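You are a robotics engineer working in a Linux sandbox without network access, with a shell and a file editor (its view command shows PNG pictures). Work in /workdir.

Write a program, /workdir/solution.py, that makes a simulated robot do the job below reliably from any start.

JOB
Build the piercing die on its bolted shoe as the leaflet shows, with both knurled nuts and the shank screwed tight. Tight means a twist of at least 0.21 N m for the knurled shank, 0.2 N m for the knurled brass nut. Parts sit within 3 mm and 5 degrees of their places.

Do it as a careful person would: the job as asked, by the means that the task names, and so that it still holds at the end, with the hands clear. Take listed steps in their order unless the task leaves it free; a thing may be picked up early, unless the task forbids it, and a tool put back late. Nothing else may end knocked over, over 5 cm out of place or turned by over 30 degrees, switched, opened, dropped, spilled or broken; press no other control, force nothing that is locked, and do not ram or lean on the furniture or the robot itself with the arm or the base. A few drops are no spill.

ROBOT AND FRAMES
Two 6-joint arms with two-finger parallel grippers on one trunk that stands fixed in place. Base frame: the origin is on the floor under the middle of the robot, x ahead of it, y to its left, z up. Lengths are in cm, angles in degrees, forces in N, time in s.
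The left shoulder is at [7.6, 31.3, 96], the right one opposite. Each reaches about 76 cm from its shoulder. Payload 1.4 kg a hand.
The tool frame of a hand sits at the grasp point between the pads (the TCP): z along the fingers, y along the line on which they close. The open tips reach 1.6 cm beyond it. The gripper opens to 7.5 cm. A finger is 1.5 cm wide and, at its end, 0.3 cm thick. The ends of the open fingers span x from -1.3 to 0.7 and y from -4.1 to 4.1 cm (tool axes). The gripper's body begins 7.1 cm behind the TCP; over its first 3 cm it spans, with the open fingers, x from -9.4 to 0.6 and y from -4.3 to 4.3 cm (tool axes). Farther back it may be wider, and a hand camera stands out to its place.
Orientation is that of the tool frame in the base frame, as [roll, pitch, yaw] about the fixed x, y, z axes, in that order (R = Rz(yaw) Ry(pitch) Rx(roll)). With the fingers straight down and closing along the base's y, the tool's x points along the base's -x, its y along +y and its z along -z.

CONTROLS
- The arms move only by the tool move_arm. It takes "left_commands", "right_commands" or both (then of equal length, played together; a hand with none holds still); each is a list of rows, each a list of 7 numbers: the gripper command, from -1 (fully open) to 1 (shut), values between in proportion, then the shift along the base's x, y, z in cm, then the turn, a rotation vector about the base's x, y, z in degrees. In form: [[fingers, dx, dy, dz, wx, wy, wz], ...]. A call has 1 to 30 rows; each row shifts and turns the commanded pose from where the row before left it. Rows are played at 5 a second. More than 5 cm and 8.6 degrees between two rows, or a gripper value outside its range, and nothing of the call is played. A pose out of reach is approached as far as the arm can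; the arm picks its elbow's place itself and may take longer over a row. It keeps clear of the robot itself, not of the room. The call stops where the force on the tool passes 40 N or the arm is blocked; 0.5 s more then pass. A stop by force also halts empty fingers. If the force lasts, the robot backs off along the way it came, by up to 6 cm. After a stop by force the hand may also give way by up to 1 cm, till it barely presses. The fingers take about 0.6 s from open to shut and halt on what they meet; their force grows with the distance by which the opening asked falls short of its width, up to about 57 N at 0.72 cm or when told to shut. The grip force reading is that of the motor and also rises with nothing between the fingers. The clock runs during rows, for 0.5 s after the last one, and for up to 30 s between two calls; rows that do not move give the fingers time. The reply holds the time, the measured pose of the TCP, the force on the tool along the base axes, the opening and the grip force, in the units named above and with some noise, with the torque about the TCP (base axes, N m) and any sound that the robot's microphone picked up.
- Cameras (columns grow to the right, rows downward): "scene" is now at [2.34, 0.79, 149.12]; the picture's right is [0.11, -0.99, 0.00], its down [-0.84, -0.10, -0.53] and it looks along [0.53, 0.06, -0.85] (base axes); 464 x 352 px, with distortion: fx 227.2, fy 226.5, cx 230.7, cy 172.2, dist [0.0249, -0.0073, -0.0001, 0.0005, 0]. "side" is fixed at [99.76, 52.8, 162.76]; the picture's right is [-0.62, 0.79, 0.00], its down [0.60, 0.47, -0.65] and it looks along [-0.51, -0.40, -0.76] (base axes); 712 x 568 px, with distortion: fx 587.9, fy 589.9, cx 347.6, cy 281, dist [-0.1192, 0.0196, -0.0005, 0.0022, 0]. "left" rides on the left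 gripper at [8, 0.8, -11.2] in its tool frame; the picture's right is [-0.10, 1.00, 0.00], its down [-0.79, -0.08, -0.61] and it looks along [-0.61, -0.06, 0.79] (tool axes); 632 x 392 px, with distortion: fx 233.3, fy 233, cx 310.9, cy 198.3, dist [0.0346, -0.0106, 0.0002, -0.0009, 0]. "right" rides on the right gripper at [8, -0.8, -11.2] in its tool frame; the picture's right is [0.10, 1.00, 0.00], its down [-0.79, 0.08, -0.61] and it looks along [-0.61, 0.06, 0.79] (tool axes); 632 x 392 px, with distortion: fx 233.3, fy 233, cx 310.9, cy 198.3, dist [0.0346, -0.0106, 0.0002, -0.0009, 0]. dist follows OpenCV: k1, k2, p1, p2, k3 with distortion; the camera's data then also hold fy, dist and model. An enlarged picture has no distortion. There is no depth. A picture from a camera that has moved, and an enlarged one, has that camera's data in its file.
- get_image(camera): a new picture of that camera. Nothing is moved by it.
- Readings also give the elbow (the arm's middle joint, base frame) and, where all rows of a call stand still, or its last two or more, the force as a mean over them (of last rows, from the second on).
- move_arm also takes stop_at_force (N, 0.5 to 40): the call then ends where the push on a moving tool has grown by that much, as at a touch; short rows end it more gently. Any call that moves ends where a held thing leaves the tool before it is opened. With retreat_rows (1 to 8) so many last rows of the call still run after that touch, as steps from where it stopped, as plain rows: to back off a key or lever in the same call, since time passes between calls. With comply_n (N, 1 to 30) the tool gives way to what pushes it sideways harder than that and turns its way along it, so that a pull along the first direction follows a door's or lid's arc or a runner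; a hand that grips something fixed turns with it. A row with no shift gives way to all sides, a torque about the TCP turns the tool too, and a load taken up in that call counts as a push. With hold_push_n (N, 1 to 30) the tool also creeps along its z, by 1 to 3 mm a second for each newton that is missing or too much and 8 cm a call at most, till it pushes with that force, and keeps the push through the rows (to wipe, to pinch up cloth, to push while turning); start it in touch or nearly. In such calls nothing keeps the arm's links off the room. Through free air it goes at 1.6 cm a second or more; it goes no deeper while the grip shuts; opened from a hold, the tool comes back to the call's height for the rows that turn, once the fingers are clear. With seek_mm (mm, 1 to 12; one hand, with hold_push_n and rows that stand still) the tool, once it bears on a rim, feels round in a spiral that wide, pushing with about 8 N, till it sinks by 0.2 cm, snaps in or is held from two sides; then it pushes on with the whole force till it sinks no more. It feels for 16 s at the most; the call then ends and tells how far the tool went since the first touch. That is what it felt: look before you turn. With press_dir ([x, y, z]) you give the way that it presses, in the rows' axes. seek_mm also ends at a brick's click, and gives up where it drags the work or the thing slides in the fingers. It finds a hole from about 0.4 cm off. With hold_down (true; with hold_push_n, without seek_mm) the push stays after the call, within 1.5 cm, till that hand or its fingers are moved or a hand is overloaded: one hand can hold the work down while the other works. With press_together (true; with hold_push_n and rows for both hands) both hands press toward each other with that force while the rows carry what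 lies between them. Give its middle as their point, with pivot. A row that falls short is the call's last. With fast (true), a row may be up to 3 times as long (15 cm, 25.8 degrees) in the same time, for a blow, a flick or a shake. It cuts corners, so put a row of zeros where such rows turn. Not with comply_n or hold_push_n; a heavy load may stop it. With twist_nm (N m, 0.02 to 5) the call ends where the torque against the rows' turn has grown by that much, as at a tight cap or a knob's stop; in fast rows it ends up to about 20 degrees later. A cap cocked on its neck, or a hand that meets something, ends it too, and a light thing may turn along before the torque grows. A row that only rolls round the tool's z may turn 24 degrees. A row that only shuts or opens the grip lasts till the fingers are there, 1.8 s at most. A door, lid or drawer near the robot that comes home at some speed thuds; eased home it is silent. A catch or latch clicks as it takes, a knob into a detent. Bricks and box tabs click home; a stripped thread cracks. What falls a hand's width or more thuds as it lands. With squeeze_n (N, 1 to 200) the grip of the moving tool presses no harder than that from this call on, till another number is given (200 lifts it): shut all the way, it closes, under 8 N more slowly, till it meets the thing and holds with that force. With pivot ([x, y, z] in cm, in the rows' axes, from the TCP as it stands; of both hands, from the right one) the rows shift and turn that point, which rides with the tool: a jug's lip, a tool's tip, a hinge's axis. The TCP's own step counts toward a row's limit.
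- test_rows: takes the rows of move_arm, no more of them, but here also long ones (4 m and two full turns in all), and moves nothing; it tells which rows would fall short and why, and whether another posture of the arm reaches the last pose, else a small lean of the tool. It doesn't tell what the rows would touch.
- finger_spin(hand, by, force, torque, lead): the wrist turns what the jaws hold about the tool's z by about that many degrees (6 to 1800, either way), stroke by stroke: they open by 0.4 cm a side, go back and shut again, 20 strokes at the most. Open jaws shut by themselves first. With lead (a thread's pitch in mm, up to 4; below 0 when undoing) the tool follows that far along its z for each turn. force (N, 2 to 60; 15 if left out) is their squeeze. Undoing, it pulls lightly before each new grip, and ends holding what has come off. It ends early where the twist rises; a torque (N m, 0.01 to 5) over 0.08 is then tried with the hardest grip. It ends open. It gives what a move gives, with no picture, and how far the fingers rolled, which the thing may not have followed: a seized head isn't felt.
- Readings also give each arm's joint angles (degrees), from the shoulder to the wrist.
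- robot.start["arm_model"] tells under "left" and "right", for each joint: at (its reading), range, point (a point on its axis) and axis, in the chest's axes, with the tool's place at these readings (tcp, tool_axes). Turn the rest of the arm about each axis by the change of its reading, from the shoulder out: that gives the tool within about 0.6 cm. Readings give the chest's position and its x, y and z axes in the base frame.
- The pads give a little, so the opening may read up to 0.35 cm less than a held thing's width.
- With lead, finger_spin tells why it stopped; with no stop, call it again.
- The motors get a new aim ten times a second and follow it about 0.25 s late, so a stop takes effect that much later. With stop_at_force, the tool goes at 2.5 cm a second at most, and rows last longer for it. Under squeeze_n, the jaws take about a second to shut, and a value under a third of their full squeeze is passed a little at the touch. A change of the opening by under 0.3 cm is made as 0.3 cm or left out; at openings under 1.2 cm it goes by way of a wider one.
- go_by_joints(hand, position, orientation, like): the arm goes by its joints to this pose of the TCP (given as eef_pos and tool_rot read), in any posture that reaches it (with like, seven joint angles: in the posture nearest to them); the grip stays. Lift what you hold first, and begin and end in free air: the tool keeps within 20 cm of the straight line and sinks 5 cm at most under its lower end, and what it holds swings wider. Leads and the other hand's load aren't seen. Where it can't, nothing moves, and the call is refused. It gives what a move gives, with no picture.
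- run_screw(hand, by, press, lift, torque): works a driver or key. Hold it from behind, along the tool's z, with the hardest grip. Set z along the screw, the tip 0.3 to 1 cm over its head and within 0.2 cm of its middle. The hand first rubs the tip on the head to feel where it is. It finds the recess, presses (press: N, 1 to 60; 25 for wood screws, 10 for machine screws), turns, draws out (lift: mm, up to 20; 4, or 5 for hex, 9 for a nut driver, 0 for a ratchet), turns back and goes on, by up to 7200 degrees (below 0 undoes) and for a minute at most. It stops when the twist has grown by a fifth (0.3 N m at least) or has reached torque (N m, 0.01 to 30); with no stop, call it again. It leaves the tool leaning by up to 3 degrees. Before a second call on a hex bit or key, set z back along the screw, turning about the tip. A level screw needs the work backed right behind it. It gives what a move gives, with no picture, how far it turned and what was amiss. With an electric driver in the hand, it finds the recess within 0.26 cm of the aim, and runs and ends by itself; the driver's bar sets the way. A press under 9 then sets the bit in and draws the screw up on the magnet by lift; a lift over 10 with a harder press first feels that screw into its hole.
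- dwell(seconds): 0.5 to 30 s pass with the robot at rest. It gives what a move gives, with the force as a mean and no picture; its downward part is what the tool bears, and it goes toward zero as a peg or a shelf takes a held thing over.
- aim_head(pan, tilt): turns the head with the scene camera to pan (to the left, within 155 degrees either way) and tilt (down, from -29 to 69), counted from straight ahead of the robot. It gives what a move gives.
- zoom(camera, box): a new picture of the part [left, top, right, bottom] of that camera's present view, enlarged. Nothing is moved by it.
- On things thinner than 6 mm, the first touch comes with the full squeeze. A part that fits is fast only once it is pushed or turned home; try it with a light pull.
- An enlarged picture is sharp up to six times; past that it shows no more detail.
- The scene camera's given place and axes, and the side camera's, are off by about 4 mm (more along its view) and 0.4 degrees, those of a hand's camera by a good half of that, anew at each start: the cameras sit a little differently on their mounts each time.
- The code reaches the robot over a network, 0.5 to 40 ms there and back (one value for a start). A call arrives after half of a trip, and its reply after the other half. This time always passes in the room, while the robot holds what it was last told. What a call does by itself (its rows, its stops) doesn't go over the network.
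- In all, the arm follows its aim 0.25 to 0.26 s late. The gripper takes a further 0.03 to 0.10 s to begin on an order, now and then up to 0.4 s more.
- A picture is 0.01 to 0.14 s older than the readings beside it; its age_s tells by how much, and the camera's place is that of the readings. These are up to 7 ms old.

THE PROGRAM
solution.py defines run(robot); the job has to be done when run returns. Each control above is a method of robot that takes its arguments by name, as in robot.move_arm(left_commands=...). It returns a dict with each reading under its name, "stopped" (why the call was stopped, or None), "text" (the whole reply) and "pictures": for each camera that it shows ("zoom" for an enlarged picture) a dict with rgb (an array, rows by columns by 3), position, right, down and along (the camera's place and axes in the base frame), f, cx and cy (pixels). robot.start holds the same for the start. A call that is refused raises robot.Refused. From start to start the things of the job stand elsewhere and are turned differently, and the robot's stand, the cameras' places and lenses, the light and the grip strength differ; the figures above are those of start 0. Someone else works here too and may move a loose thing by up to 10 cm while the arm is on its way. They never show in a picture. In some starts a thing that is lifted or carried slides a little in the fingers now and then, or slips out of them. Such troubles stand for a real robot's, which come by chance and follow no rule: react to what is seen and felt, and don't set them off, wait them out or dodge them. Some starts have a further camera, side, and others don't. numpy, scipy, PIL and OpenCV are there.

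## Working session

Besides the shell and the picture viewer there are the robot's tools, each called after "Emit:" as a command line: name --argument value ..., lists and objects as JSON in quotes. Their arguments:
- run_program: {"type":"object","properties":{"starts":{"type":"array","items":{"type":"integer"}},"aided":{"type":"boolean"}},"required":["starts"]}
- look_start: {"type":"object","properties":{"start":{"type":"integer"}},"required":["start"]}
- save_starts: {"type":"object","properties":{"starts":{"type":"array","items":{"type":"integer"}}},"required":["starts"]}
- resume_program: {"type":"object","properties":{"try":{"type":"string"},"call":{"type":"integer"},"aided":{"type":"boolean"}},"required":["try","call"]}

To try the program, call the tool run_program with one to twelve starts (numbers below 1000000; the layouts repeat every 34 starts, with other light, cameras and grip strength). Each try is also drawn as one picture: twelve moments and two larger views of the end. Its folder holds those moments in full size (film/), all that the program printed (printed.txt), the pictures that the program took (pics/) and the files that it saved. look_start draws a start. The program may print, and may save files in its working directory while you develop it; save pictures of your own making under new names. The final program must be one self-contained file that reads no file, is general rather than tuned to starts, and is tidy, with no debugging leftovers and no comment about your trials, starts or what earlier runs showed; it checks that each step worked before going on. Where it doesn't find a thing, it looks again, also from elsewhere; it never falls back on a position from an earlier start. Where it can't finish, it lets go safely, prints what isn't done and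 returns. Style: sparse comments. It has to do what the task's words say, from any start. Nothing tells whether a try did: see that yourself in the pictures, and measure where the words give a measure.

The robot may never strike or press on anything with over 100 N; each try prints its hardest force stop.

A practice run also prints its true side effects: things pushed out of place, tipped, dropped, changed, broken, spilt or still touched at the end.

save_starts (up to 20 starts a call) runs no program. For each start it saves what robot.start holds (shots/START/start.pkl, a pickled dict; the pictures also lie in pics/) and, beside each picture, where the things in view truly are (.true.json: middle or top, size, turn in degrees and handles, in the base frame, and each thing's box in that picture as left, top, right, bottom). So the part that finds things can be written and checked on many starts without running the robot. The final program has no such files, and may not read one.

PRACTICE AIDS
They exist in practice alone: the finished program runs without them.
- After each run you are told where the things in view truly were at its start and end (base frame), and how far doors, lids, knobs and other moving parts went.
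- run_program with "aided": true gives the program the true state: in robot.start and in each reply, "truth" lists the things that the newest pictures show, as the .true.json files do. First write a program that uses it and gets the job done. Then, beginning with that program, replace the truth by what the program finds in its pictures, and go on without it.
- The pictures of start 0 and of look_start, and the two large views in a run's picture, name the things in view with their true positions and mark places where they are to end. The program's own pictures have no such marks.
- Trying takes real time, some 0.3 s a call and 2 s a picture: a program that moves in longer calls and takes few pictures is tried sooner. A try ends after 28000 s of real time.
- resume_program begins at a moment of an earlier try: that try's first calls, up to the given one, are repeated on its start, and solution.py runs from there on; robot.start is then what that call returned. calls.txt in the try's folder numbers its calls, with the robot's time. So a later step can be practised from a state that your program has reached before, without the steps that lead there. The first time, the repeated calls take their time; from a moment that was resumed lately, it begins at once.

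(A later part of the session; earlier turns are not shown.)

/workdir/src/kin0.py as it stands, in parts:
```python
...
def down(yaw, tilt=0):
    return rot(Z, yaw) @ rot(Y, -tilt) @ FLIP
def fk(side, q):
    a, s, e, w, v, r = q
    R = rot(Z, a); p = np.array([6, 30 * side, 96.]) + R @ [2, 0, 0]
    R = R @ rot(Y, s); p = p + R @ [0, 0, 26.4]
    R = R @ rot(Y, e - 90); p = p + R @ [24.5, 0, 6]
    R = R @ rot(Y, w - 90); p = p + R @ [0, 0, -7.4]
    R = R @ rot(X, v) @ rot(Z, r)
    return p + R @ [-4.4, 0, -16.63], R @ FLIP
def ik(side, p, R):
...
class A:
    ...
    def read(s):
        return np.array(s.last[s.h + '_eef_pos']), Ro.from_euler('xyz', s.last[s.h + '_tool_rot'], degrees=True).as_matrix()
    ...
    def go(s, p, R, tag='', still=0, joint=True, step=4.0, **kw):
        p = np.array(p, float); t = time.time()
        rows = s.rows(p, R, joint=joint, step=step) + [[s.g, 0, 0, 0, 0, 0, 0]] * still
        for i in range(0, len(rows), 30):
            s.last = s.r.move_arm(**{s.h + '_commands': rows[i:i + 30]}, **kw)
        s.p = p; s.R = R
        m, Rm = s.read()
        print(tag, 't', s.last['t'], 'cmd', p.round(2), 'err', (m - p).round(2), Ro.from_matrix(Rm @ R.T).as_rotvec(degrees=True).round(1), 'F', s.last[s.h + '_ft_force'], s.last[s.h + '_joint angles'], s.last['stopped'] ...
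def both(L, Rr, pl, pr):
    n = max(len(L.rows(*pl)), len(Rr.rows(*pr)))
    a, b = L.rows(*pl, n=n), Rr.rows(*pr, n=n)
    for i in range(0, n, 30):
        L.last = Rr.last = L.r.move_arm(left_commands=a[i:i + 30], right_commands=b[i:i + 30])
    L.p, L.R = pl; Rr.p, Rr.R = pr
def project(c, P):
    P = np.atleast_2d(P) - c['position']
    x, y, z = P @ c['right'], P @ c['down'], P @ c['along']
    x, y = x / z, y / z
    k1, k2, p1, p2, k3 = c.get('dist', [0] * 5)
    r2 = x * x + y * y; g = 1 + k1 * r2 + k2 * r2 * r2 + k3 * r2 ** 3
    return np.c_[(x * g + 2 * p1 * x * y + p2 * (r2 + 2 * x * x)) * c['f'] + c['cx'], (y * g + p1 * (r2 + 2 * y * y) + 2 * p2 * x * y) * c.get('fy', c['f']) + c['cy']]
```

Emit:
run_program --starts '[0,1,2,3,4,5]'

```text
start 0: the program ran to its end; ended at 4 s after 13 calls; force stops 0; side effects: none; picture: runs/004_start0/film.png
truly, at the start (base frame, cm): black die block middle [39.6, 14.4, 74.8], turned 116.0 degrees; yellow stripper plate middle [46.1, 53.4, 74.4], turned 68.0 degrees; short locating pin middle [39.2, 54.9, 75.0], turned -16.0 degrees; red punch holder middle [35.1, -9.7, 76.2], turned -91.0 degrees; black backing disc middle [63.9, -10.0, 74.4], turned 139.0 degrees; guide pillar middle [59.7, 52.3, 80.0], turned -73.0 degrees; steel die button middle [40.7, 2.4, 74.8], turned -55.0 degrees; green spacer middle [40.8, 28.4, 74.5], turned -131.0 degrees; blue die spring middle [52.2, -43.9, 76.6], turned -131.0 degrees; brass guide bush middle [63.4, -1.7, 75.2], turned 12.0 degrees; piercing punch middle [62.6, 43.2, 77.2], turned -73.0 degrees; guide pillar middle [61.2, 47.5, 80.0], turned -73.0 degrees; steel die button middle [49.8, 25.3, 74.8], turned 125.0 degrees; green spacer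 middle [45.4, 44.3, 74.5], turned 164.0 degrees; blue die spring middle [53.2, -17.2, 76.6], turned -121.0 degrees; brass guide bush middle [47.4, -32.6, 75.2], turned 93.0 degrees
truly, at the end (base frame, cm): black die block middle [39.6, 14.4, 74.8], turned 116.0 degrees; yellow stripper plate middle [46.1, 53.4, 74.4], turned 68.0 degrees; short locating pin middle [39.2, 54.9, 75.0], turned -16.0 degrees; red punch holder middle [35.1, -9.7, 76.2], turned -91.0 degrees; black backing disc middle [63.9, -10.0, 74.4], turned 139.0 degrees; guide pillar middle [59.7, 52.3, 80.0], turned -73.0 degrees; steel die button middle [40.7, 2.4, 74.8], turned -55.0 degrees; green spacer middle [40.8, 28.4, 74.5], turned -131.0 degrees; blue die spring middle [52.2, -43.9, 76.6], turned -131.0 degrees; brass guide bush middle [63.4, -1.7, 75.2], turned 12.0 degrees; piercing punch middle [62.6, 43.2, 77.2], turned -73.0 degrees; guide pillar middle [61.2, 47.5, 80.0], turned -73.0 degrees; steel die button middle [49.8, 25.3, 74.8], turned 125.0 degrees; green spacer middle [45.4, 44.3, 74.5], turned 164.0 degrees; blue die spring middle [53.2, -17.2, 76.6], turned -121.0 degrees; brass guide bush middle [47.4, -32.6, 75.2], turned 93.0 degrees
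clock 09:17:56
t: 2.4
left_eef_pos: [13.93, 51.59, 99.88]
left_tool_rot: [179.6, 0.0, -110.5]
left_ft_force: [0.6, -1.9, -2.1]
left_moment: [0.18, 0.04, -0.03]
left_gripper_width: 7.5
left_grasp_force: 0.0
left_joint angles: [-69.5, 0.5, 0.0, 99.8, 79.7, 90.4, 0.0]
left_elbow: [6.8, 32.1, 122.4]
right_eef_pos: [13.8, -51.83, 99.97]
right_tool_rot: [-179.4, 0.4, 110.6]
right_ft_force: [1.8, -1.9, 0.3]
right_moment: [-0.11, -0.03, -0.01]
right_gripper_width: 7.5
right_grasp_force: 0.0
right_joint angles: [-69.8, 0.5, 0.0, 99.6, 79.5, 90.6, -0.4]
right_elbow: [6.81, -32.11, 122.41]
left joints allow a turn about the tool's z of: [120.0, -120.0]
right joints allow a turn about the tool's z of: [120.0, -120.0]
chest position: [-0.03, -0.01, 96.01]
chest axes: [[1.0, 0.0, 0.0], [0.0, 1.0, 0.0], [0.0, 0.0, 1.0]]
head pan, tilt: [6.5, 57.7]
10 tiles 14.048826217651367 09:18:10

start 1: the program ran to its end; ended at 6 s after 13 calls; force stops 0; side effects: none; picture: runs/004_start1/film.png
truly, at the start (base frame, cm): black die block middle [58.2, -9.1, 74.8], turned 99.0 degrees; yellow stripper plate middle [64.0, 13.4, 74.4], turned -119.0 degrees; short locating pin middle [61.4, -4.5, 75.0], turned 122.0 degrees; red punch holder middle [39.9, -31.0, 76.2], turned 154.0 degrees; black backing disc middle [37.1, -58.5, 74.4], turned 16.0 degrees; guide pillar middle [46.3, 18.4, 80.0], turned -73.0 degrees; steel die button middle [33.0, -6.3, 74.8], turned -34.0 degrees; green spacer middle [33.2, 22.6, 74.5], turned -33.0 degrees; blue die spring middle [30.2, -12.5, 76.6], turned 131.0 degrees; brass guide bush middle [46.2, -43.0, 75.2], turned 113.0 degrees; piercing punch middle [49.1, 9.3, 77.2], turned -73.0 degrees; guide pillar middle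 [47.8, 13.6, 80.0], turned -73.0 degrees; steel die button middle [47.0, 27.9, 74.8], turned -122.0 degrees; green spacer middle [34.2, 2.9, 74.5], turned -66.0 degrees; blue die spring middle [35.5, -19.5, 76.6], turned 167.0 degrees; brass guide bush middle [58.7, -51.5, 75.2], turned 145.0 degrees
truly, at the end (base frame, cm): black die block middle [58.2, -9.1, 74.8], turned 99.0 degrees; yellow stripper plate middle [64.0, 13.4, 74.4], turned -119.0 degrees; short locating pin middle [61.4, -4.5, 75.0], turned 122.0 degrees; red punch holder middle [39.9, -31.0, 76.2], turned 154.0 degrees; black backing disc middle [37.1, -58.5, 74.4], turned 16.0 degrees; guide pillar middle [46.3, 18.4, 80.0], turned -73.0 degrees; steel die button middle [33.0, -6.3, 74.8], turned -34.0 degrees; green spacer middle [33.2, 22.6, 74.5], turned -33.0 degrees; blue die spring middle [30.2, -12.5, 76.6], turned 131.0 degrees; brass guide bush middle [46.2, -43.0, 75.2], turned 113.0 degrees; piercing punch middle [49.1, 9.3, 77.2], turned -73.0 degrees; guide pillar middle [47.8, 13.6, 80.0], turned -73.0 degrees; steel die button middle [47.0, 27.9, 74.8], turned -122.0 degrees; green spacer middle [34.2, 2.9, 74.5], turned -66.0 degrees; blue die spring middle [35.5, -19.5, 76.6], turned 167.0 degrees; brass guide bush middle [58.7, -51.5, 75.2], turned 145.0 degrees
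clock 09:18:27
t: 4.0
left_eef_pos: [14.02, 52.05, 99.9]
left_tool_rot: [179.5, 0.3, -109.6]
left_ft_force: [2.4, 4.6, 1.3]
left_moment: [0.03, 0.07, 0.06]
left_gripper_width: 7.49
left_grasp_force: 0.0
left_joint angles: [-69.8, 1.2, 0.0, 99.0, 79.5, 90.5, 0.6]
left_elbow: [6.91, 32.41, 122.41]
right_eef_pos: [14.0, -51.73, 99.8]
right_tool_rot: [-179.7, 0.1, 109.9]
right_ft_force: [2.0, -2.0, 0.5]
right_moment: [-0.12, 0.06, -0.01]
right_gripper_width: 7.49
right_grasp_force: 0.1
right_joint angles: [-69.7, 0.7, 0.0, 99.8, 79.4, 90.3, 0.5]
right_elbow: [6.81, -32.2, 122.39]
left joints allow a turn about the tool's z of: [120.0, -120.0]
right joints allow a turn about the tool's z of: [120.0, -120.0]
chest position: [-0.0, 0.02, 95.99]
chest axes: [[1.0, 0.0, 0.0], [0.0, 1.0, 0.0], [0.0, 0.0, 1.0]]
head pan, tilt: [-14.5, 61.5]
10 tiles 16.41004776954651 09:18:43

start 2: the program ran to its end; ended at 4 s after 14 calls; force stops 0; side effects: none; picture: runs/004_start2/film.png
truly, at the start (base frame, cm): black die block middle [42.4, 44.4, 74.8], turned -84.0 degrees; yellow stripper plate middle [36.7, 24.9, 74.4], turned -117.0 degrees; short locating pin middle [34.6, 24.2, 75.8], turned 15.0 degrees; red punch holder middle [35.1, -9.6, 76.2], turned -73.0 degrees; black backing disc middle [26.8, -41.4, 74.4], turned -7.0 degrees; guide pillar middle [53.9, 36.9, 80.0], turned -86.0 degrees; steel die button middle [24.7, 1.2, 74.8], turned 108.0 degrees; green spacer middle [49.6, 44.9, 74.5], turned 100.0 degrees; blue die spring middle [46.2, -16.6, 76.6], turned 109.0 degrees; brass guide bush middle [55.6, -50.2, 75.2], turned 29.0 degrees; piercing punch middle [54.5, 27.4, 77.2], turned -86.0 degrees; guide pillar middle [54.2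, 31.9, 80.0], turned -86.0 degrees; steel die button middle [45.6, 18.7, 74.8], turned -39.0 degrees; green spacer middle [61.2, 39.0, 74.5], turned 97.0 degrees; blue die spring middle [50.0, -42.5, 76.6], turned 93.0 degrees; brass guide bush middle [51.9, -15.2, 75.2], turned 85.0 degrees
truly, at the end (base frame, cm): black die block middle [42.4, 44.4, 74.8], turned -84.0 degrees; yellow stripper plate middle [36.7, 24.9, 74.4], turned -117.0 degrees; short locating pin middle [34.6, 24.2, 75.8], turned 15.0 degrees; red punch holder middle [35.1, -9.6, 76.2], turned -73.0 degrees; black backing disc middle [26.8, -41.4, 74.4], turned -7.0 degrees; guide pillar middle [53.9, 36.9, 80.0], turned -86.0 degrees; steel die button middle [24.7, 1.2, 74.8], turned 108.0 degrees; green spacer middle [49.6, 44.9, 74.5], turned 100.0 degrees; blue die spring middle [46.2, -16.6, 76.6], turned 109.0 degrees; brass guide bush middle [55.6, -50.2, 75.2], turned 29.0 degrees; piercing punch middle [54.5, 27.4, 77.2], turned -86.0 degrees; guide pillar middle [54.2, 31.9, 80.0], turned -86.0 degrees; steel die button middle [45.6, 18.7, 74.8], turned -39.0 degrees; green spacer middle [61.2, 39.0, 74.5], turned 97.0 degrees; blue die spring middle [50.0, -42.5, 76.6], turned 93.0 degrees; brass guide bush middle [51.9, -15.2, 75.2], turned 85.0 degrees
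clock 09:18:35
t: 2.4
left_eef_pos: [13.85, 51.63, 99.78]
left_tool_rot: [179.8, 0.3, -110.7]
left_ft_force: [1.5, 2.7, 0.2]
left_moment: [0.07, 0.04, -0.09]
left_gripper_width: 7.49
left_grasp_force: 0.0
left_joint angles: [-69.8, 0.3, 0.0, 100.2, 79.3, 90.2, -0.6]
left_elbow: [6.72, 32.0, 122.41]
right_eef_pos: [13.79, -51.78, 99.85]
right_tool_rot: [-179.7, 0.3, 110.5]
right_ft_force: [0.2, -3.1, 0.1]
right_moment: [-0.09, -0.01, 0.07]
right_gripper_width: 7.49
right_grasp_force: 0.0
right_joint angles: [-70.0, 0.5, 0.0, 99.9, 79.3, 90.3, -0.6]
right_elbow: [6.8, -32.12, 122.41]
left joints allow a turn about the tool's z of: [120.0, -120.0]
right joints allow a turn about the tool's z of: [120.0, -120.0]
chest position: [-0.02, 0.0, 95.99]
chest axes: [[1.0, 0.0, 0.0], [0.0, 1.0, 0.0], [0.0, 0.0, 1.0]]
head pan, tilt: [1.8, 59.4]
11 tiles 13.333878993988037 09:18:49

start 3: the program ran to its end; ended at 5 s after 14 calls; force stops 0; side effects: none; picture: runs/004_start3/film.png
truly, at the start (base frame, cm): black die block middle [59.0, 40.6, 74.8], turned -155.0 degrees; yellow stripper plate middle [43.9, 37.3, 74.4], turned -4.0 degrees; short locating pin middle [54.9, 6.0, 74.6], turned -65.0 degrees; red punch holder middle [30.9, -34.1, 76.2], turned -88.0 degrees; black backing disc middle [29.4, 1.2, 74.4], turned -12.0 degrees; guide pillar middle [51.0, 29.6, 80.0], turned -89.0 degrees; steel die button middle [35.4, 8.5, 74.8], turned -90.0 degrees; green spacer middle [29.1, 8.2, 74.5], turned -36.0 degrees; blue die spring middle [55.9, -38.4, 76.6], turned -146.0 degrees; brass guide bush middle [65.3, -34.8, 75.2], turned -178.0 degrees; piercing punch middle [51.2, 20.1, 77.2], turned -89.0 degrees; guide pillar middle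 [51.1, 24.6, 80.0], turned -89.0 degrees; steel die button middle [54.9, -4.9, 74.8], turned 115.0 degrees; green spacer middle [59.3, 28.1, 74.5], turned -102.0 degrees; blue die spring middle [41.6, -42.2, 76.6], turned 142.0 degrees; brass guide bush middle [49.1, -46.8, 75.2], turned 64.0 degrees
truly, at the end (base frame, cm): black die block middle [59.0, 40.6, 74.8], turned -155.0 degrees; yellow stripper plate middle [43.9, 37.3, 74.4], turned -4.0 degrees; short locating pin middle [54.9, 6.0, 74.6], turned -65.0 degrees; red punch holder middle [30.9, -34.1, 76.2], turned -88.0 degrees; black backing disc middle [29.4, 1.2, 74.4], turned -12.0 degrees; guide pillar middle [51.0, 29.6, 80.0], turned -89.0 degrees; steel die button middle [35.4, 8.5, 74.8], turned -90.0 degrees; green spacer middle [29.1, 8.2, 74.5], turned -36.0 degrees; blue die spring middle [55.9, -38.4, 76.6], turned -146.0 degrees; brass guide bush middle [65.3, -34.8, 75.2], turned -178.0 degrees; piercing punch middle [51.2, 20.1, 77.2], turned -89.0 degrees; guide pillar middle [51.1, 24.6, 80.0], turned -89.0 degrees; steel die button middle [54.9, -4.9, 74.8], turned 115.0 degrees; green spacer middle [59.3, 28.1, 74.5], turned -102.0 degrees; blue die spring middle [41.6, -42.2, 76.6], turned 142.0 degrees; brass guide bush middle [49.1, -46.8, 75.2], turned 64.0 degrees
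clock 09:17:51
t: 3.4
left_eef_pos: [13.84, 51.6, 99.89]
left_tool_rot: [179.6, 0.2, -109.8]
left_ft_force: [1.5, 1.6, 0.2]
left_moment: [0.05, -0.01, 0.11]
left_gripper_width: 7.51
left_grasp_force: 0.2
left_joint angles: [-69.9, 0.3, 0.0, 100.0, 79.5, 90.4, 0.3]
left_elbow: [6.69, 32.01, 122.4]
right_eef_pos: [14.14, -51.7, 99.96]
right_tool_rot: [-179.6, 0.5, 109.9]
right_ft_force: [2.3, -2.5, 0.8]
right_moment: [-0.17, 0.03, -0.01]
right_gripper_width: 7.51
right_grasp_force: 0.0
right_joint angles: [-69.3, 0.4, 0.0, 99.6, 79.4, 90.4, 0.9]
right_elbow: [6.79, -32.1, 122.4]
left joints allow a turn about the tool's z of: [120.0, -120.0]
right joints allow a turn about the tool's z of: [120.0, -120.0]
chest position: [0.01, 0.01, 96.0]
chest axes: [[1.0, 0.0, 0.0], [0.0, 1.0, 0.0], [0.0, 0.0, 1.0]]
head pan, tilt: [-9.1, 60.6]
11 tiles 16.1214017868042 09:18:07

start 4: the program ran to its end; ended at 5 s after 14 calls; force stops 0; side effects: none; picture: runs/004_start4/film.png
truly, at the start (base frame, cm): black die block middle [33.5, 0.0, 74.8], turned -128.0 degrees; yellow stripper plate middle [34.6, 39.0, 74.4], turned -69.0 degrees; short locating pin middle [34.3, 34.9, 75.8], turned 43.0 degrees; red punch holder middle [39.2, -31.7, 76.2], turned -94.0 degrees; black backing disc middle [41.4, -49.4, 74.4], turned -166.0 degrees; guide pillar middle [59.7, 43.4, 80.0], turned -89.0 degrees; steel die button middle [42.8, -4.6, 74.8], turned -25.0 degrees; green spacer middle [31.3, 16.6, 74.5], turned -142.0 degrees; blue die spring middle [60.9, -8.9, 76.6], turned 108.0 degrees; brass guide bush middle [44.5, -16.5, 75.2], turned 164.0 degrees; piercing punch middle [59.9, 33.9, 77.2], turned -89.0 degrees; guide pillar middle [59.8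, 38.4, 80.0], turned -89.0 degrees; steel die button middle [42.2, 24.9, 74.8], turned 172.0 degrees; green spacer middle [70.6, 31.1, 74.5], turned -131.0 degrees; blue die spring middle [67.3, -37.7, 76.6], turned -178.0 degrees; brass guide bush middle [46.3, -38.6, 75.2], turned 77.0 degrees
truly, at the end (base frame, cm): black die block middle [33.5, 0.0, 74.8], turned -128.0 degrees; yellow stripper plate middle [34.6, 39.0, 74.4], turned -69.0 degrees; short locating pin middle [34.3, 34.9, 75.8], turned 43.0 degrees; red punch holder middle [39.2, -31.7, 76.2], turned -94.0 degrees; black backing disc middle [41.4, -49.4, 74.4], turned -166.0 degrees; guide pillar middle [59.7, 43.4, 80.0], turned -89.0 degrees; steel die button middle [42.8, -4.6, 74.8], turned -25.0 degrees; green spacer middle [31.3, 16.6, 74.5], turned -142.0 degrees; blue die spring middle [60.9, -8.9, 76.6], turned 108.0 degrees; brass guide bush middle [44.5, -16.5, 75.2], turned 164.0 degrees; piercing punch middle [59.9, 33.9, 77.2], turned -89.0 degrees; guide pillar middle [59.8, 38.4, 80.0], turned -89.0 degrees; steel die button middle [42.2, 24.9, 74.8], turned 172.0 degrees; green spacer middle [70.6, 31.1, 74.5], turned -131.0 degrees; blue die spring middle [67.3, -37.7, 76.6], turned -178.0 degrees; brass guide bush middle [46.3, -38.6, 75.2], turned 77.0 degrees
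clock 09:17:52
t: 3.6
left_eef_pos: [13.83, 51.41, 99.72]
left_tool_rot: [179.6, -0.1, -109.9]
left_ft_force: [1.5, -0.1, -1.5]
left_moment: [0.1, -0.01, 0.13]
left_gripper_width: 7.5
left_grasp_force: 0.0
left_joint angles: [-69.7, 0.1, 0.0, 100.6, 79.3, 90.4, 0.4]
left_elbow: [6.71, 31.89, 122.41]
right_eef_pos: [14.04, -51.97, 99.92]
right_tool_rot: [-179.8, 0.3, 109.8]
right_ft_force: [3.0, -3.5, 1.5]
right_moment: [-0.11, 0.1, -0.1]
right_gripper_width: 7.5
right_grasp_force: 0.1
right_joint angles: [-69.9, 1.0, 0.0, 99.1, 79.5, 90.2, 0.4]
right_elbow: [6.89, -32.3, 122.4]
left joints allow a turn about the tool's z of: [120.0, -120.0]
right joints allow a turn about the tool's z of: [120.0, -120.0]
chest position: [-0.01, 0.01, 96.01]
chest axes: [[1.0, 0.0, 0.0], [0.0, 1.0, 0.0], [0.0, 0.0, 1.0]]
head pan, tilt: [-1.7, 59.4]
11 tiles 16.732834100723267 09:18:09

start 5: the program ran to its end; ended at 4 s after 14 calls; force stops 0; side effects: none; picture: runs/004_start5/film.png
truly, at the start (base frame, cm): black die block middle [36.1, -3.3, 74.8], turned 50.0 degrees; yellow stripper plate middle [34.0, 12.0, 74.4], turned -114.0 degrees; short locating pin middle [47.5, 0.0, 75.0], turned 171.0 degrees; red punch holder middle [26.9, -33.5, 76.2], turned 86.0 degrees; black backing disc middle [45.8, -42.8, 74.4], turned -104.0 degrees; guide pillar middle [52.0, 24.0, 80.0], turned -90.0 degrees; steel die button middle [65.7, 7.4, 74.8], turned 142.0 degrees; green spacer middle [29.5, 29.2, 74.5], turned -180.0 degrees; blue die spring middle [32.8, -13.7, 76.6], turned -137.0 degrees; brass guide bush middle [53.2, -44.4, 75.2], turned -28.0 degrees; piercing punch middle [52.0, 14.5, 77.2], turned -90.0 degrees; guide pillar middle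 [52.0, 19.0, 80.0], turned -90.0 degrees; steel die button middle [63.1, -6.6, 74.8], turned -141.0 degrees; green spacer middle [58.8, 32.0, 74.5], turned 150.0 degrees; blue die spring middle [55.9, -62.9, 76.6], turned 27.0 degrees; brass guide bush middle [42.7, -53.2, 75.2], turned -158.0 degrees
truly, at the end (base frame, cm): black die block middle [36.1, -3.3, 74.8], turned 50.0 degrees; yellow stripper plate middle [34.0, 12.0, 74.4], turned -114.0 degrees; short locating pin middle [47.5, 0.0, 75.0], turned 171.0 degrees; red punch holder middle [26.9, -33.5, 76.2], turned 86.0 degrees; black backing disc middle [45.8, -42.8, 74.4], turned -104.0 degrees; guide pillar middle [52.0, 24.0, 80.0], turned -90.0 degrees; steel die button middle [65.7, 7.4, 74.8], turned 142.0 degrees; green spacer middle [29.5, 29.2, 74.5], turned -180.0 degrees; blue die spring middle [32.8, -13.7, 76.6], turned -137.0 degrees; brass guide bush middle [53.2, -44.4, 75.2], turned -28.0 degrees; piercing punch middle [52.0, 14.5, 77.2], turned -90.0 degrees; guide pillar middle [52.0, 19.0, 80.0], turned -90.0 degrees; steel die button middle [63.1, -6.6, 74.8], turned -141.0 degrees; green spacer middle [58.8, 32.0, 74.5], turned 150.0 degrees; blue die spring middle [55.9, -62.9, 76.6], turned 27.0 degrees; brass guide bush middle [42.7, -53.2, 75.2], turned -158.0 degrees
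clock 09:17:47
t: 2.5
left_eef_pos: [13.96, 51.81, 99.93]
left_tool_rot: [179.3, 0.6, -110.6]
left_ft_force: [3.3, 5.3, 4.2]
left_moment: [0.04, 0.11, -0.1]
left_gripper_width: 7.51
left_grasp_force: 0.1
left_joint angles: [-69.4, 0.4, 0.0, 99.7, 79.3, 90.7, 0.0]
left_elbow: [6.79, 32.1, 122.4]
right_eef_pos: [13.74, -51.4, 99.78]
right_tool_rot: [-179.7, 0.3, 109.7]
right_ft_force: [-0.2, 2.2, -1.3]
right_moment: [-0.08, 0.04, -0.13]
right_gripper_width: 7.51
right_grasp_force: 0.1
right_joint angles: [-70.0, -0.4, 0.0, 100.8, 79.2, 90.3, 0.3]
right_elbow: [6.6, -31.71, 122.4]
left joints allow a turn about the tool's z of: [120.0, -120.0]
right joints allow a turn about the tool's z of: [120.0, -120.0]
chest position: [0.01, -0.0, 95.98]
chest axes: [[1.0, 0.0, 0.0], [0.0, 1.0, 0.0], [0.0, 0.0, 1.0]]
head pan, tilt: [-15.9, 60.5]
11 tiles 15.7085599899292 09:18:03
```

```bash
cd /workdir; ls runs; grep -h -E "clock|tiles" runs/*/printed.txt
```

```text
001_start0
003_start0
004_start0
004_start1
004_start2
004_start3
004_start4
004_start5
clock 09:17:56
10 tiles 14.048826217651367 09:18:10
clock 09:18:27
10 tiles 16.41004776954651 09:18:43
clock 09:18:35
11 tiles 13.333878993988037 09:18:49
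clock 09:17:51
11 tiles 16.1214017868042 09:18:07
clock 09:17:52
11 tiles 16.732834100723267 09:18:09
clock 09:17:47
11 tiles 15.7085599899292 09:18:03
```

```bash
cd /workdir && cat > src/exp2.py <<'EOF'
sys.stdout=open('log.txt','w',buffering=1)
REC=[]
def cam_of(A):
    p,R=A.read(); s=A.side
    C=np.array([[-.097*s,.995,0],[-.787,-.077*s,-.613],[-.61,-.06*s,.79]])
    return dict(position=p+R@[8,.8*s,-11.2],right=R@C[0],down=R@C[1],along=R@C[2],f=233.3,cx=310.9,cy=198.3,dist=[0.0346,-0.0106,0,0,0])
def shot(A,tag,P=None,z=6):
    if P is None: r=A.r.get_image(camera=A.h)['pictures'][A.h]
    else:
        u,v=project(cam_of(A),P)[0];w,h=632/z,392/z
        u=np.clip(u,w/2,632-w/2);v=np.clip(v,h/2,392-h/2)
        r=A.r.zoom(camera=A.h,box=[float(x) for x in(u-w/2,v-h/2,u+w/2,v+h/2)])['pictures']['zoom']
    REC.append(dict(tag=tag,hand=A.h,read=A.read(),width=A.last[A.h+'_gripper_width'],cmd=(A.p,A.R),pic=r))
    pickle.dump(REC,open('rec.pkl','wb'))
def look(A,P,yaw,tilt=0,d=18,tag=''):
    R=down(yaw,tilt);s=A.side
    p=np.array(P)-R@(np.array([8,.8*s,-11.2])+d*np.array([-.61,-.06*s,.79]))
    if ik(s,p,R) is None: print('unreachable',tag); return False
    A.go(p,R,tag); return True
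def run(robot):
    L,R=A(robot,'left'),A(robot,'right')
    mode=int(os.getcwd().split('start')[-1])
    if mode==0:
        both(L,R,(L.p,L.R),fk(-1,[-70,0,100,80,0,0]))
        shot(L,'open');shot(L,'open',L.p,2)
        L.g=1;L.go(L.p,L.R,still=4);shot(L,'shut');shot(L,'shut',L.p,3)
        L.g=0;L.go(L.p,L.R,still=4);shot(L,'half');shot(L,'half',L.p,3)
        L.g=-1
        for n,P,yaw,z in (('pin',[39.2,54.9,75],30,5),('stripper',[46.1,53.4,74.8],30,2.6),('spacer',[40.8,28.4,74.5],-10,5),('button',[49.8,25.3,74.8],-10,5),('block',[39.6,14.4,75.6],0,2.6)):
            look(L,P,yaw,0,18,n);shot(L,n,P,z)
        L.go([40,20,92],down(-30))
        S=np.array([49.3,10.7,76.5])
        for yaw,tilt,d in ((-30,0,22),(0,0,22),(-60,0,22),(-90,0,22),(-120,0,22),(-90,15,22),(-30,15,22),(-30,30,22),(-30,0,30),(30,0,22),(60,0,22)):
            if look(L,S,yaw,tilt,d,'shoe'):
                shot(L,'shoe',S,1.5)
                if yaw in (0,-90) and tilt==0: shot(L,'shoe',S+[0,3.8,2],5);shot(L,'shoe',S+[0,8.4,0],5)
        L.go([45,35,95],down(0,10))
        P=[61.5,46.5,80]
        if look(L,P,20,25,26,'rack'): shot(L,'rack',P,2);shot(L,'rack',[62.6,43.2,79],5);shot(L,'rack',[61.2,47.5,84.5],5)
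    else:
        both(L,R,fk(1,[70,0,100,80,0,0]),(R.p,R.R))
        for n,P,yaw,z,d in (('bush',[47.4,-32.6,75.2],0,5,18),('spring',[53.2,-17.2,76.6],20,4,22),('shank',[41,-10.3,75.5],20,4,20),('shank',[41,-10.3,75.5],100,4,20),('nut',[42.5,-3.2,74.6],30,5,19),('holder',[35.1,-9.7,75.2],0,1.5,20),('holder',[35.1,-9.7,76],0,4,20)):
            look(R,P,yaw,0,d,n);shot(R,n,P,z)
        R.go([45,-15,90],down(20,10))
        P=[63.9,-10,74.5]
        if look(R,P,20,20,24,'disc'): shot(R,'disc',P,4)
        R.go([35,-20,98],down(20,0))
        # the other gripper from the side
        both(L,R,(np.array([33,5.,98]),down(0)),(np.array([30,-14.,101]),down(90,40)))
        shot(R,'grip');shot(R,'grip',L.p+[0,0,4],2.5)
        L.go([33,5.,98],down(-90));shot(R,'grip');shot(R,'grip',L.p+[0,0,4],2.5)
        robot.get_image(camera='side');robot.get_image(camera='scene')
EOF
cat src/kin0.py src/exp2.py > solution.py
```

```text
(no output)
```

Emit:
run_program --starts '[0,34]'

```text
start 0: the program ran to its end; ended at 37 s after 51 calls; force stops 0; side effects: none; picture: runs/005_start0/film.png
truly, at the start (base frame, cm): black die block middle [39.6, 14.4, 74.8], turned 116.0 degrees; yellow stripper plate middle [46.1, 53.4, 74.4], turned 68.0 degrees; short locating pin middle [39.2, 54.9, 75.0], turned -16.0 degrees; red punch holder middle [35.1, -9.7, 76.2], turned -91.0 degrees; black backing disc middle [63.9, -10.0, 74.4], turned 139.0 degrees; guide pillar middle [59.7, 52.3, 80.0], turned -73.0 degrees; steel die button middle [40.7, 2.4, 74.8], turned -55.0 degrees; green spacer middle [40.8, 28.4, 74.5], turned -131.0 degrees; blue die spring middle [52.2, -43.9, 76.6], turned -131.0 degrees; brass guide bush middle [63.4, -1.7,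 75.2], turned 12.0 degrees; piercing punch middle [62.6, 43.2, 77.2], turned -73.0 degrees; guide pillar middle [61.2, 47.5, 80.0], turned -73.0 degrees; steel die button middle [49.8, 25.3, 74.8], turned 125.0 degrees; green spacer middle [45.4, 44.3, 74.5], turned 164.0 degrees; blue die spring middle [53.2, -17.2, 76.6], turned -121.0 degrees; brass guide bush middle [47.4, -32.6, 75.2], turned 93.0 degrees
truly, at the end (base frame, cm): black die block middle [39.6, 14.4, 74.8], turned 116.0 degrees; yellow stripper plate middle [46.1, 53.4, 74.4], turned 68.0 degrees; short locating pin middle [39.2, 54.9, 75.0], turned -16.0 degrees; red punch holder middle [35.1, -9.7, 76.2], turned -91.0 degrees; black backing disc middle [63.9, -10.0, 74.4], turned 139.0 degrees; guide pillar middle [59.7, 52.3, 80.0], turned -73.0 degrees; steel die button middle [40.7, 2.4, 74.8], turned -55.0 degrees; green spacer middle [40.8, 28.4, 74.5], turned -131.0 degrees; blue die spring middle [52.2, -43.9, 76.6], turned -131.0 degrees; brass guide bush middle [63.4, -1.7, 75.2], turned 12.0 degrees; piercing punch middle [62.6, 43.2, 77.2], turned -73.0 degrees; guide pillar middle [61.2, 47.5, 80.0], turned -73.0 degrees; steel die button middle [49.8, 25.3, 74.8], turned 125.0 degrees; green spacer middle [45.3, 43.8, 74.5], turned 164.0 degrees; blue die spring middle [53.2, -17.2, 76.6], turned -121.0 degrees; brass guide bush middle [47.4, -32.6, 75.2], turned 93.0 degrees

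start 34: the program ran to its end; ended at 28 s after 27 calls; force stops 0; side effects: none; picture: runs/005_start34/film.png
truly, at the start (base frame, cm): black die block middle [39.6, 14.4, 74.8], turned 116.0 degrees; yellow stripper plate middle [46.1, 53.4, 74.4], turned 68.0 degrees; short locating pin middle [39.2, 54.9, 75.0], turned -16.0 degrees; red punch holder middle [35.1, -9.7, 76.2], turned -91.0 degrees; black backing disc middle [63.9, -10.0, 74.4], turned 139.0 degrees; guide pillar middle [59.8, 52.2, 80.0], turned -73.0 degrees; steel die button middle [40.7, 2.4, 74.8], turned -55.0 degrees; green spacer middle [40.8, 28.4, 74.5], turned -131.0 degrees; blue die spring middle [52.2, -44.0, 76.6], turned -131.0 degrees; brass guide bush middle [63.4, -1.7, 75.2], turned 12.0 degrees; piercing punch middle [62.6, 43.2, 77.2], turned -73.0 degrees; guide pillar middle [61.2, 47.5, 80.0], turned -73.0 degrees; steel die button middle [49.8, 25.2, 74.8], turned 125.0 degrees; green spacer middle [45.4, 44.3, 74.5], turned 164.0 degrees; blue die spring middle [53.2, -17.2, 76.6], turned -121.0 degrees; brass guide bush middle [47.4, -32.6, 75.2], turned 93.0 degrees
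truly, at the end (base frame, cm): black die block middle [39.6, 14.4, 74.8], turned 116.0 degrees; yellow stripper plate middle [46.1, 53.4, 74.4], turned 68.0 degrees; short locating pin middle [39.2, 54.9, 75.0], turned -16.0 degrees; red punch holder middle [34.6, -10.4, 76.2], turned -91.0 degrees; black backing disc middle [63.9, -10.0, 74.4], turned 139.0 degrees; guide pillar middle [59.8, 52.2, 80.0], turned -73.0 degrees; steel die button middle [40.7, 2.4, 74.8], turned -55.0 degrees; green spacer middle [40.8, 28.4, 74.5], turned -131.0 degrees; blue die spring middle [52.2, -44.0, 76.6], turned -131.0 degrees; brass guide bush middle [63.4, -1.7, 75.2], turned 12.0 degrees; piercing punch middle [62.6, 43.2, 77.2], turned -73.0 degrees; guide pillar middle [61.2, 47.5, 80.0], turned -73.0 degrees; steel die button middle [49.8, 25.2, 74.8], turned 125.0 degrees; green spacer middle [45.4, 44.3, 74.5], turned 164.0 degrees; blue die spring middle [53.2, -17.2, 76.6], turned -121.0 degrees; brass guide bush middle [47.4, -32.6, 75.2], turned 93.0 degrees
```

```bash
cd /workdir; cut -c1-200 runs/005_start*/log.txt
```

```text
 t 4.4 cmd [24.32 48.85 98.66] err [ 0.03 -0.02  0.  ] [ 0.  -0.  -0.1] F [0.7, 0.2, 0.4] [-39.0, 5.2, 0.0, 97.8, 77.1, 91.2, -38.8] None real 3.66
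 t 6.2 cmd [24.32 48.85 98.66] err [ 0.03 -0.02  0.  ] [ 0.  -0.  -0.1] F [0.2, -0.1, -0.2] [-39.0, 5.2, 0.0, 97.8, 77.2, 91.2, -38.8] None real 3.34
pin t 8.3 cmd [36.48 53.65 78.02] err [-0.49 -0.    0.35] [ 0.2  0.4 -0.2] F [-1.9, -1.2, 1.8] [-37.2, 44.9, 0.0, 88.2, 47.1, 90.5, -7.4] None real 3.48
stripper t 9.3 cmd [43.38 52.15 77.82] err [0.04 0.24 0.37] [ 0.9 -0.8 -0.1] F [-11.3, -6.3, 1.6] [-30.7, 55.8, 0.0, 67.9, 55.3, 90.4, -0.8] None real 2.11
spacer t 11.3 cmd [37.91 29.19 77.52] err [-0.05 -0.   -0.31] [0.2 0.9 0.7] F [5.2, -0.2, -0.7] [2.4, 35.5, 0.0, 108.5, 36.8, 90.1, -6.9] None real 4.04
button t 12.4 cmd [46.91 26.09 77.82] err [0.12 0.2  0.36] [-0.2 -1.   0. ] F [-9.9, 1.8, 1.1] [5.6, 50.3, 0.0, 78.3, 50.5, 90.0, -4.3] None real 2.13
block t 14.0 cmd [36.62 14.68 78.62] err [ 0.8  -0.01 -0.44] [ 2.  -2.5 -1.5] F [3.7, -5.1, -2.0] [24.5, 37.0, 0.0, 102.5, 39.0, 92.8, 23.1] None real 3.00
 t 15.4 cmd [40. 20. 92.] err [-0.04  0.   -0.58] [0.6 0.7 0.2] F [-4.3, 1.4, -3.5] [18.0, 29.6, 0.0, 82.3, 68.8, 90.4, -11.7] None real 2.37
shoe t 16.8 cmd [44.87 13.86 82.68] err [-0.07  0.36  0.32] [ 0.4 -0.1 -0.1] F [-10.2, 4.5, 0.8] [23.0, 48.9, 0.0, 69.5, 61.8, 90.4, -7.0] None real 2.23
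shoe t 18.1 cmd [43.88 11.22 82.68] err [0.2  0.17 0.35] [ 0.2 -0.3 -0.2] F [8.3, -3.2, 0.4] [23.8, 48.8, 0.0, 69.5, 61.5, 90.3, 23.5] None real 2.77
shoe t 20.4 cmd [47.04 15.65 82.68] err [ 0.17 -0.21  0.37] [-0.  -0.7  0.1] F [-10.7, 3.3, 0.1] [23.0, 50.2, 0.0, 66.8, 62.3, 90.2, -36.9] None real 4.06
shoe t 21.8 cmd [49.82 16.12 82.68] err [ 0.15 -0.26  0.45] [-0.2 -0.7  0.2] F [4.1, -2.8, 0.5] [22.9, 51.9, 0.0, 63.6, 63.9, 90.1, -66.9] None real 2.24
shoe t 23.4 cmd [52.46 15.13 82.68] err [ 0.15 -0.14  0.51] [-0.1 -0.5  0.2] F [-13.7, 5.9, -0.8] [23.1, 53.4, 0.0, 60.7, 65.3, 90.2, -96.7] None real 2.53
shoe t 25.0 cmd [49.82 17.53 81.07] err [-0.29  0.1  -0.77] [ 0.7  1.1 -0.8] F [8.6, -3.2, -1.3] [16.0, 48.0, 0.0, 76.2, 53.1, 76.0, -74.3] None real 2.81
shoe t 27.3 cmd [43.64 14.57 81.07] err [-0.17  0.12 -0.55] [-0.   1.3 -0.5] F [10.3, -2.9, -2.5] [22.0, 35.2, 0.0, 98.7, 32.4, 87.3, -8.1] None real 3.53
shoe t 28.3 cmd [42.82 15.04 79.14] err [-0.07  0.01 -0.49] [ 0.7  1.  -0.2] F [5.4, -2.8, -1.9] [21.3, 27.1, 0.0, 121.1, 3.2, 85.8, -7.8] None real 1.62
shoe t 29.6 cmd [40.88 16.72 89.  ] err [-0.07  0.    0.2 ] [-0.8 -0.4  0.3] F [-8.5, 3.9, -1.5] [21.6, 33.5, 0.0, 81.0, 64.9, 89.4, -8.1] None real 2.95
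shoe t 31.8 cmd [44.35  8.44 82.68] err [-0.25  0.22  0.38] [-0.1  0.3 -0.3] F [-8.9, 4.6, 0.6] [24.5, 48.5, 0.0, 70.0, 61.6, 89.7, 54.2] None real 3.39
shoe t 33.2 cmd [46.14  6.27 82.68] err [0.05 0.08 0.34] [-0.4 -0.3 -0.3] F [-9.4, 4.7, 0.2] [25.0, 49.7, 0.0, 68.0, 61.9, 89.7, 84.7] None real 2.25
 t 35.6 cmd [45. 35. 95.] err [ 0.51 -0.1  -0.5 ] [ 0.3 -0.1  0.3] F [7.7, -0.1, 0.7] [-6.7, 28.7, 0.0, 75.6, 65.6, 89.1, -6.4] None real 4.08
rack t 37.1 cmd [50.84 43.43 85.14] err [ 0.22 -0.15  0.81] [-0.2 -0.7 -0.7] F [5.0, 0.7, 2.5] [-16.4, 34.0, 0.0, 89.2, 31.2, 90.8, 2.8] None real 2.68
bush t 5.1 cmd [ 44.42 -32.88  78.22] err [-0.46 -0.16  0.19] [-0.5  0.5  0.5] F [-8.6, 0.4, 1.3] [-3.9, 44.9, 0.0, 88.0, 47.6, 90.5, -4.4] None real 4.05
spring t 6.6 cmd [ 48.28 -19.54  82.78] err [ 0.13 -0.18  0.47] [-0.2 -0.9 -0.3] F [-2.1, -1.2, -1.1] [14.3, 52.3, 0.0, 62.4, 64.4, 90.4, -5.4] None real 2.79
shank t 8.0 cmd [ 37.19 -12.11  80.1 ] err [ 0.06 -0.3  -0.36] [-0.5  0.7  0.3] F [7.4, 4.1, -1.1] [28.4, 39.4, 0.0, 94.6, 46.8, 90.1, 8.1] None real 2.29
shank t 10.6 cmd [ 42.12 -14.37  80.1 ] err [-0.18 -0.29 -0.33] [-0.1  0.3 -0.8] F [-1.1, -0.9, -1.2] [29.2, 39.1, 0.0, 94.8, 46.4, 90.0, -70.0] None real 5.15
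nut t 13.0 cmd [39.56 -5.29 78.41] err [ 0.16 -0.12  0.44] [ 0.6 -0.5  0.3] F [-7.5, -5.5, -0.1] [35.5, 51.0, 0.0, 75.3, 53.0, 89.7, 5.1] None real 4.15
holder t 14.5 cmd [ 30.9 -10.1  79.8] err [-0.17  0.   -0.27] [-0.3  0.8  0.5] F [7.0, 6.5, -3.8] [34.3, 30.8, 0.0, 110.0, 40.1, 89.8, 33.8] None real 2.85
holder t 15.3 cmd [ 30.9 -10.1  80.6] err [-0.13 -0.02 -0.51] [-0.1  0.4  0.5] F [1.0, 0.0, -1.6] [34.3, 29.7, 0.0, 110.1, 40.6, 89.8, 33.8] None real 1.50
 t 16.9 cmd [ 45. -15.  90.] err [-0.12  0.25  0.34] [ 0.5 -0.8 -0.2] F [-9.1, -3.6, -2.7] [21.3, 33.4, 0.0, 77.8, 57.9, 90.0, 1.5] None real 2.61
disc t 18.2 cmd [ 55.76 -13.64  79.52] err [-0.28  0.13  0.38] [-0.3  0.4 -0.2] F [-5.2, -1.2, 1.0] [18.5, 56.2, 0.0, 62.8, 41.4, 89.8, -1.4] None real 2.72
 t 20.6 cmd [ 35. -20.  98.] err [ 0.39  0.14 -0.29] [-0.1 -0.1  0.3] F [4.1, 0.3, 0.3] [19.2, 18.1, 0.0, 84.1, 77.6, 90.1, -1.1] None real 3.68
 t 27.8 cmd [33.  5. 98.] err [0.05 0.09 0.13] [-0.4 -0.   0.6] F [-4.0, 5.0, -3.4] [47.1, 29.0, 0.0, 67.8, 83.0, 89.7, -42.2] None real 5.10
```

```bash
cd /workdir; cat > tools/recmont.py <<'EOF'
import sys,pickle,cv2,numpy as np
rec=pickle.load(open(sys.argv[1],'rb'));cols=int(sys.argv[2]);sc=float(sys.argv[3]);idx=[int(i) for i in sys.argv[4:]]
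if not idx: print([(i,r['tag']) for i,r in enumerate(rec)]);sys.exit()
ims=[]
for i in idx:
    im=cv2.resize(rec[i]['pic']['rgb'][...,::-1].copy(),None,fx=sc,fy=sc,interpolation=cv2.INTER_CUBIC)
    cv2.putText(im,f"{i} {rec[i]['tag']}",(3,14),0,.5,(0,255,255),1);ims.append(im)
h=max(i.shape[0] for i in ims);w=max(i.shape[1] for i in ims)
M=np.zeros((h*((len(ims)+cols-1)//cols),w*cols,3),np.uint8)
for k,i in enumerate(ims):M[k//cols*h:k//cols*h+i.shape[0],k%cols*w:k%cols*w+i.shape[1]]=i
cv2.imwrite('/workdir/pics/m.png',M)
EOF
python3 tools/recmont.py runs/005_start0/rec.pkl 0 0; python3 tools/recmont.py runs/005_start34/rec.pkl 0 0; python3 tools/recmont.py runs/005_start0/rec.pkl 3 1 0 1 3 6 7 8 9 10 12 13 14 28
```

```text
[(0, 'open'), (1, 'open'), (2, 'shut'), (3, 'shut'), (4, 'half'), (5, 'half'), (6, 'pin'), (7, 'stripper'), (8, 'spacer'), (9, 'button'), (10, 'block'), (11, 'shoe'), (12, 'shoe'), (13, 'shoe'), (14, 'shoe'), (15, 'shoe'), (16, 'shoe'), (17, 'shoe'), (18, 'shoe'), (19, 'shoe'), (20, 'shoe'), (21, 'shoe'), (22, 'shoe'), (23, 'shoe'), (24, 'shoe'), (25, 'shoe'), (26, 'rack'), (27, 'rack'), (28, 'rack')]
[(0, 'bush'), (1, 'spring'), (2, 'shank'), (3, 'shank'), (4, 'nut'), (5, 'holder'), (6, 'holder'), (7, 'disc'), (8, 'grip'), (9, 'grip'), (10, 'grip'), (11, 'grip')]
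```

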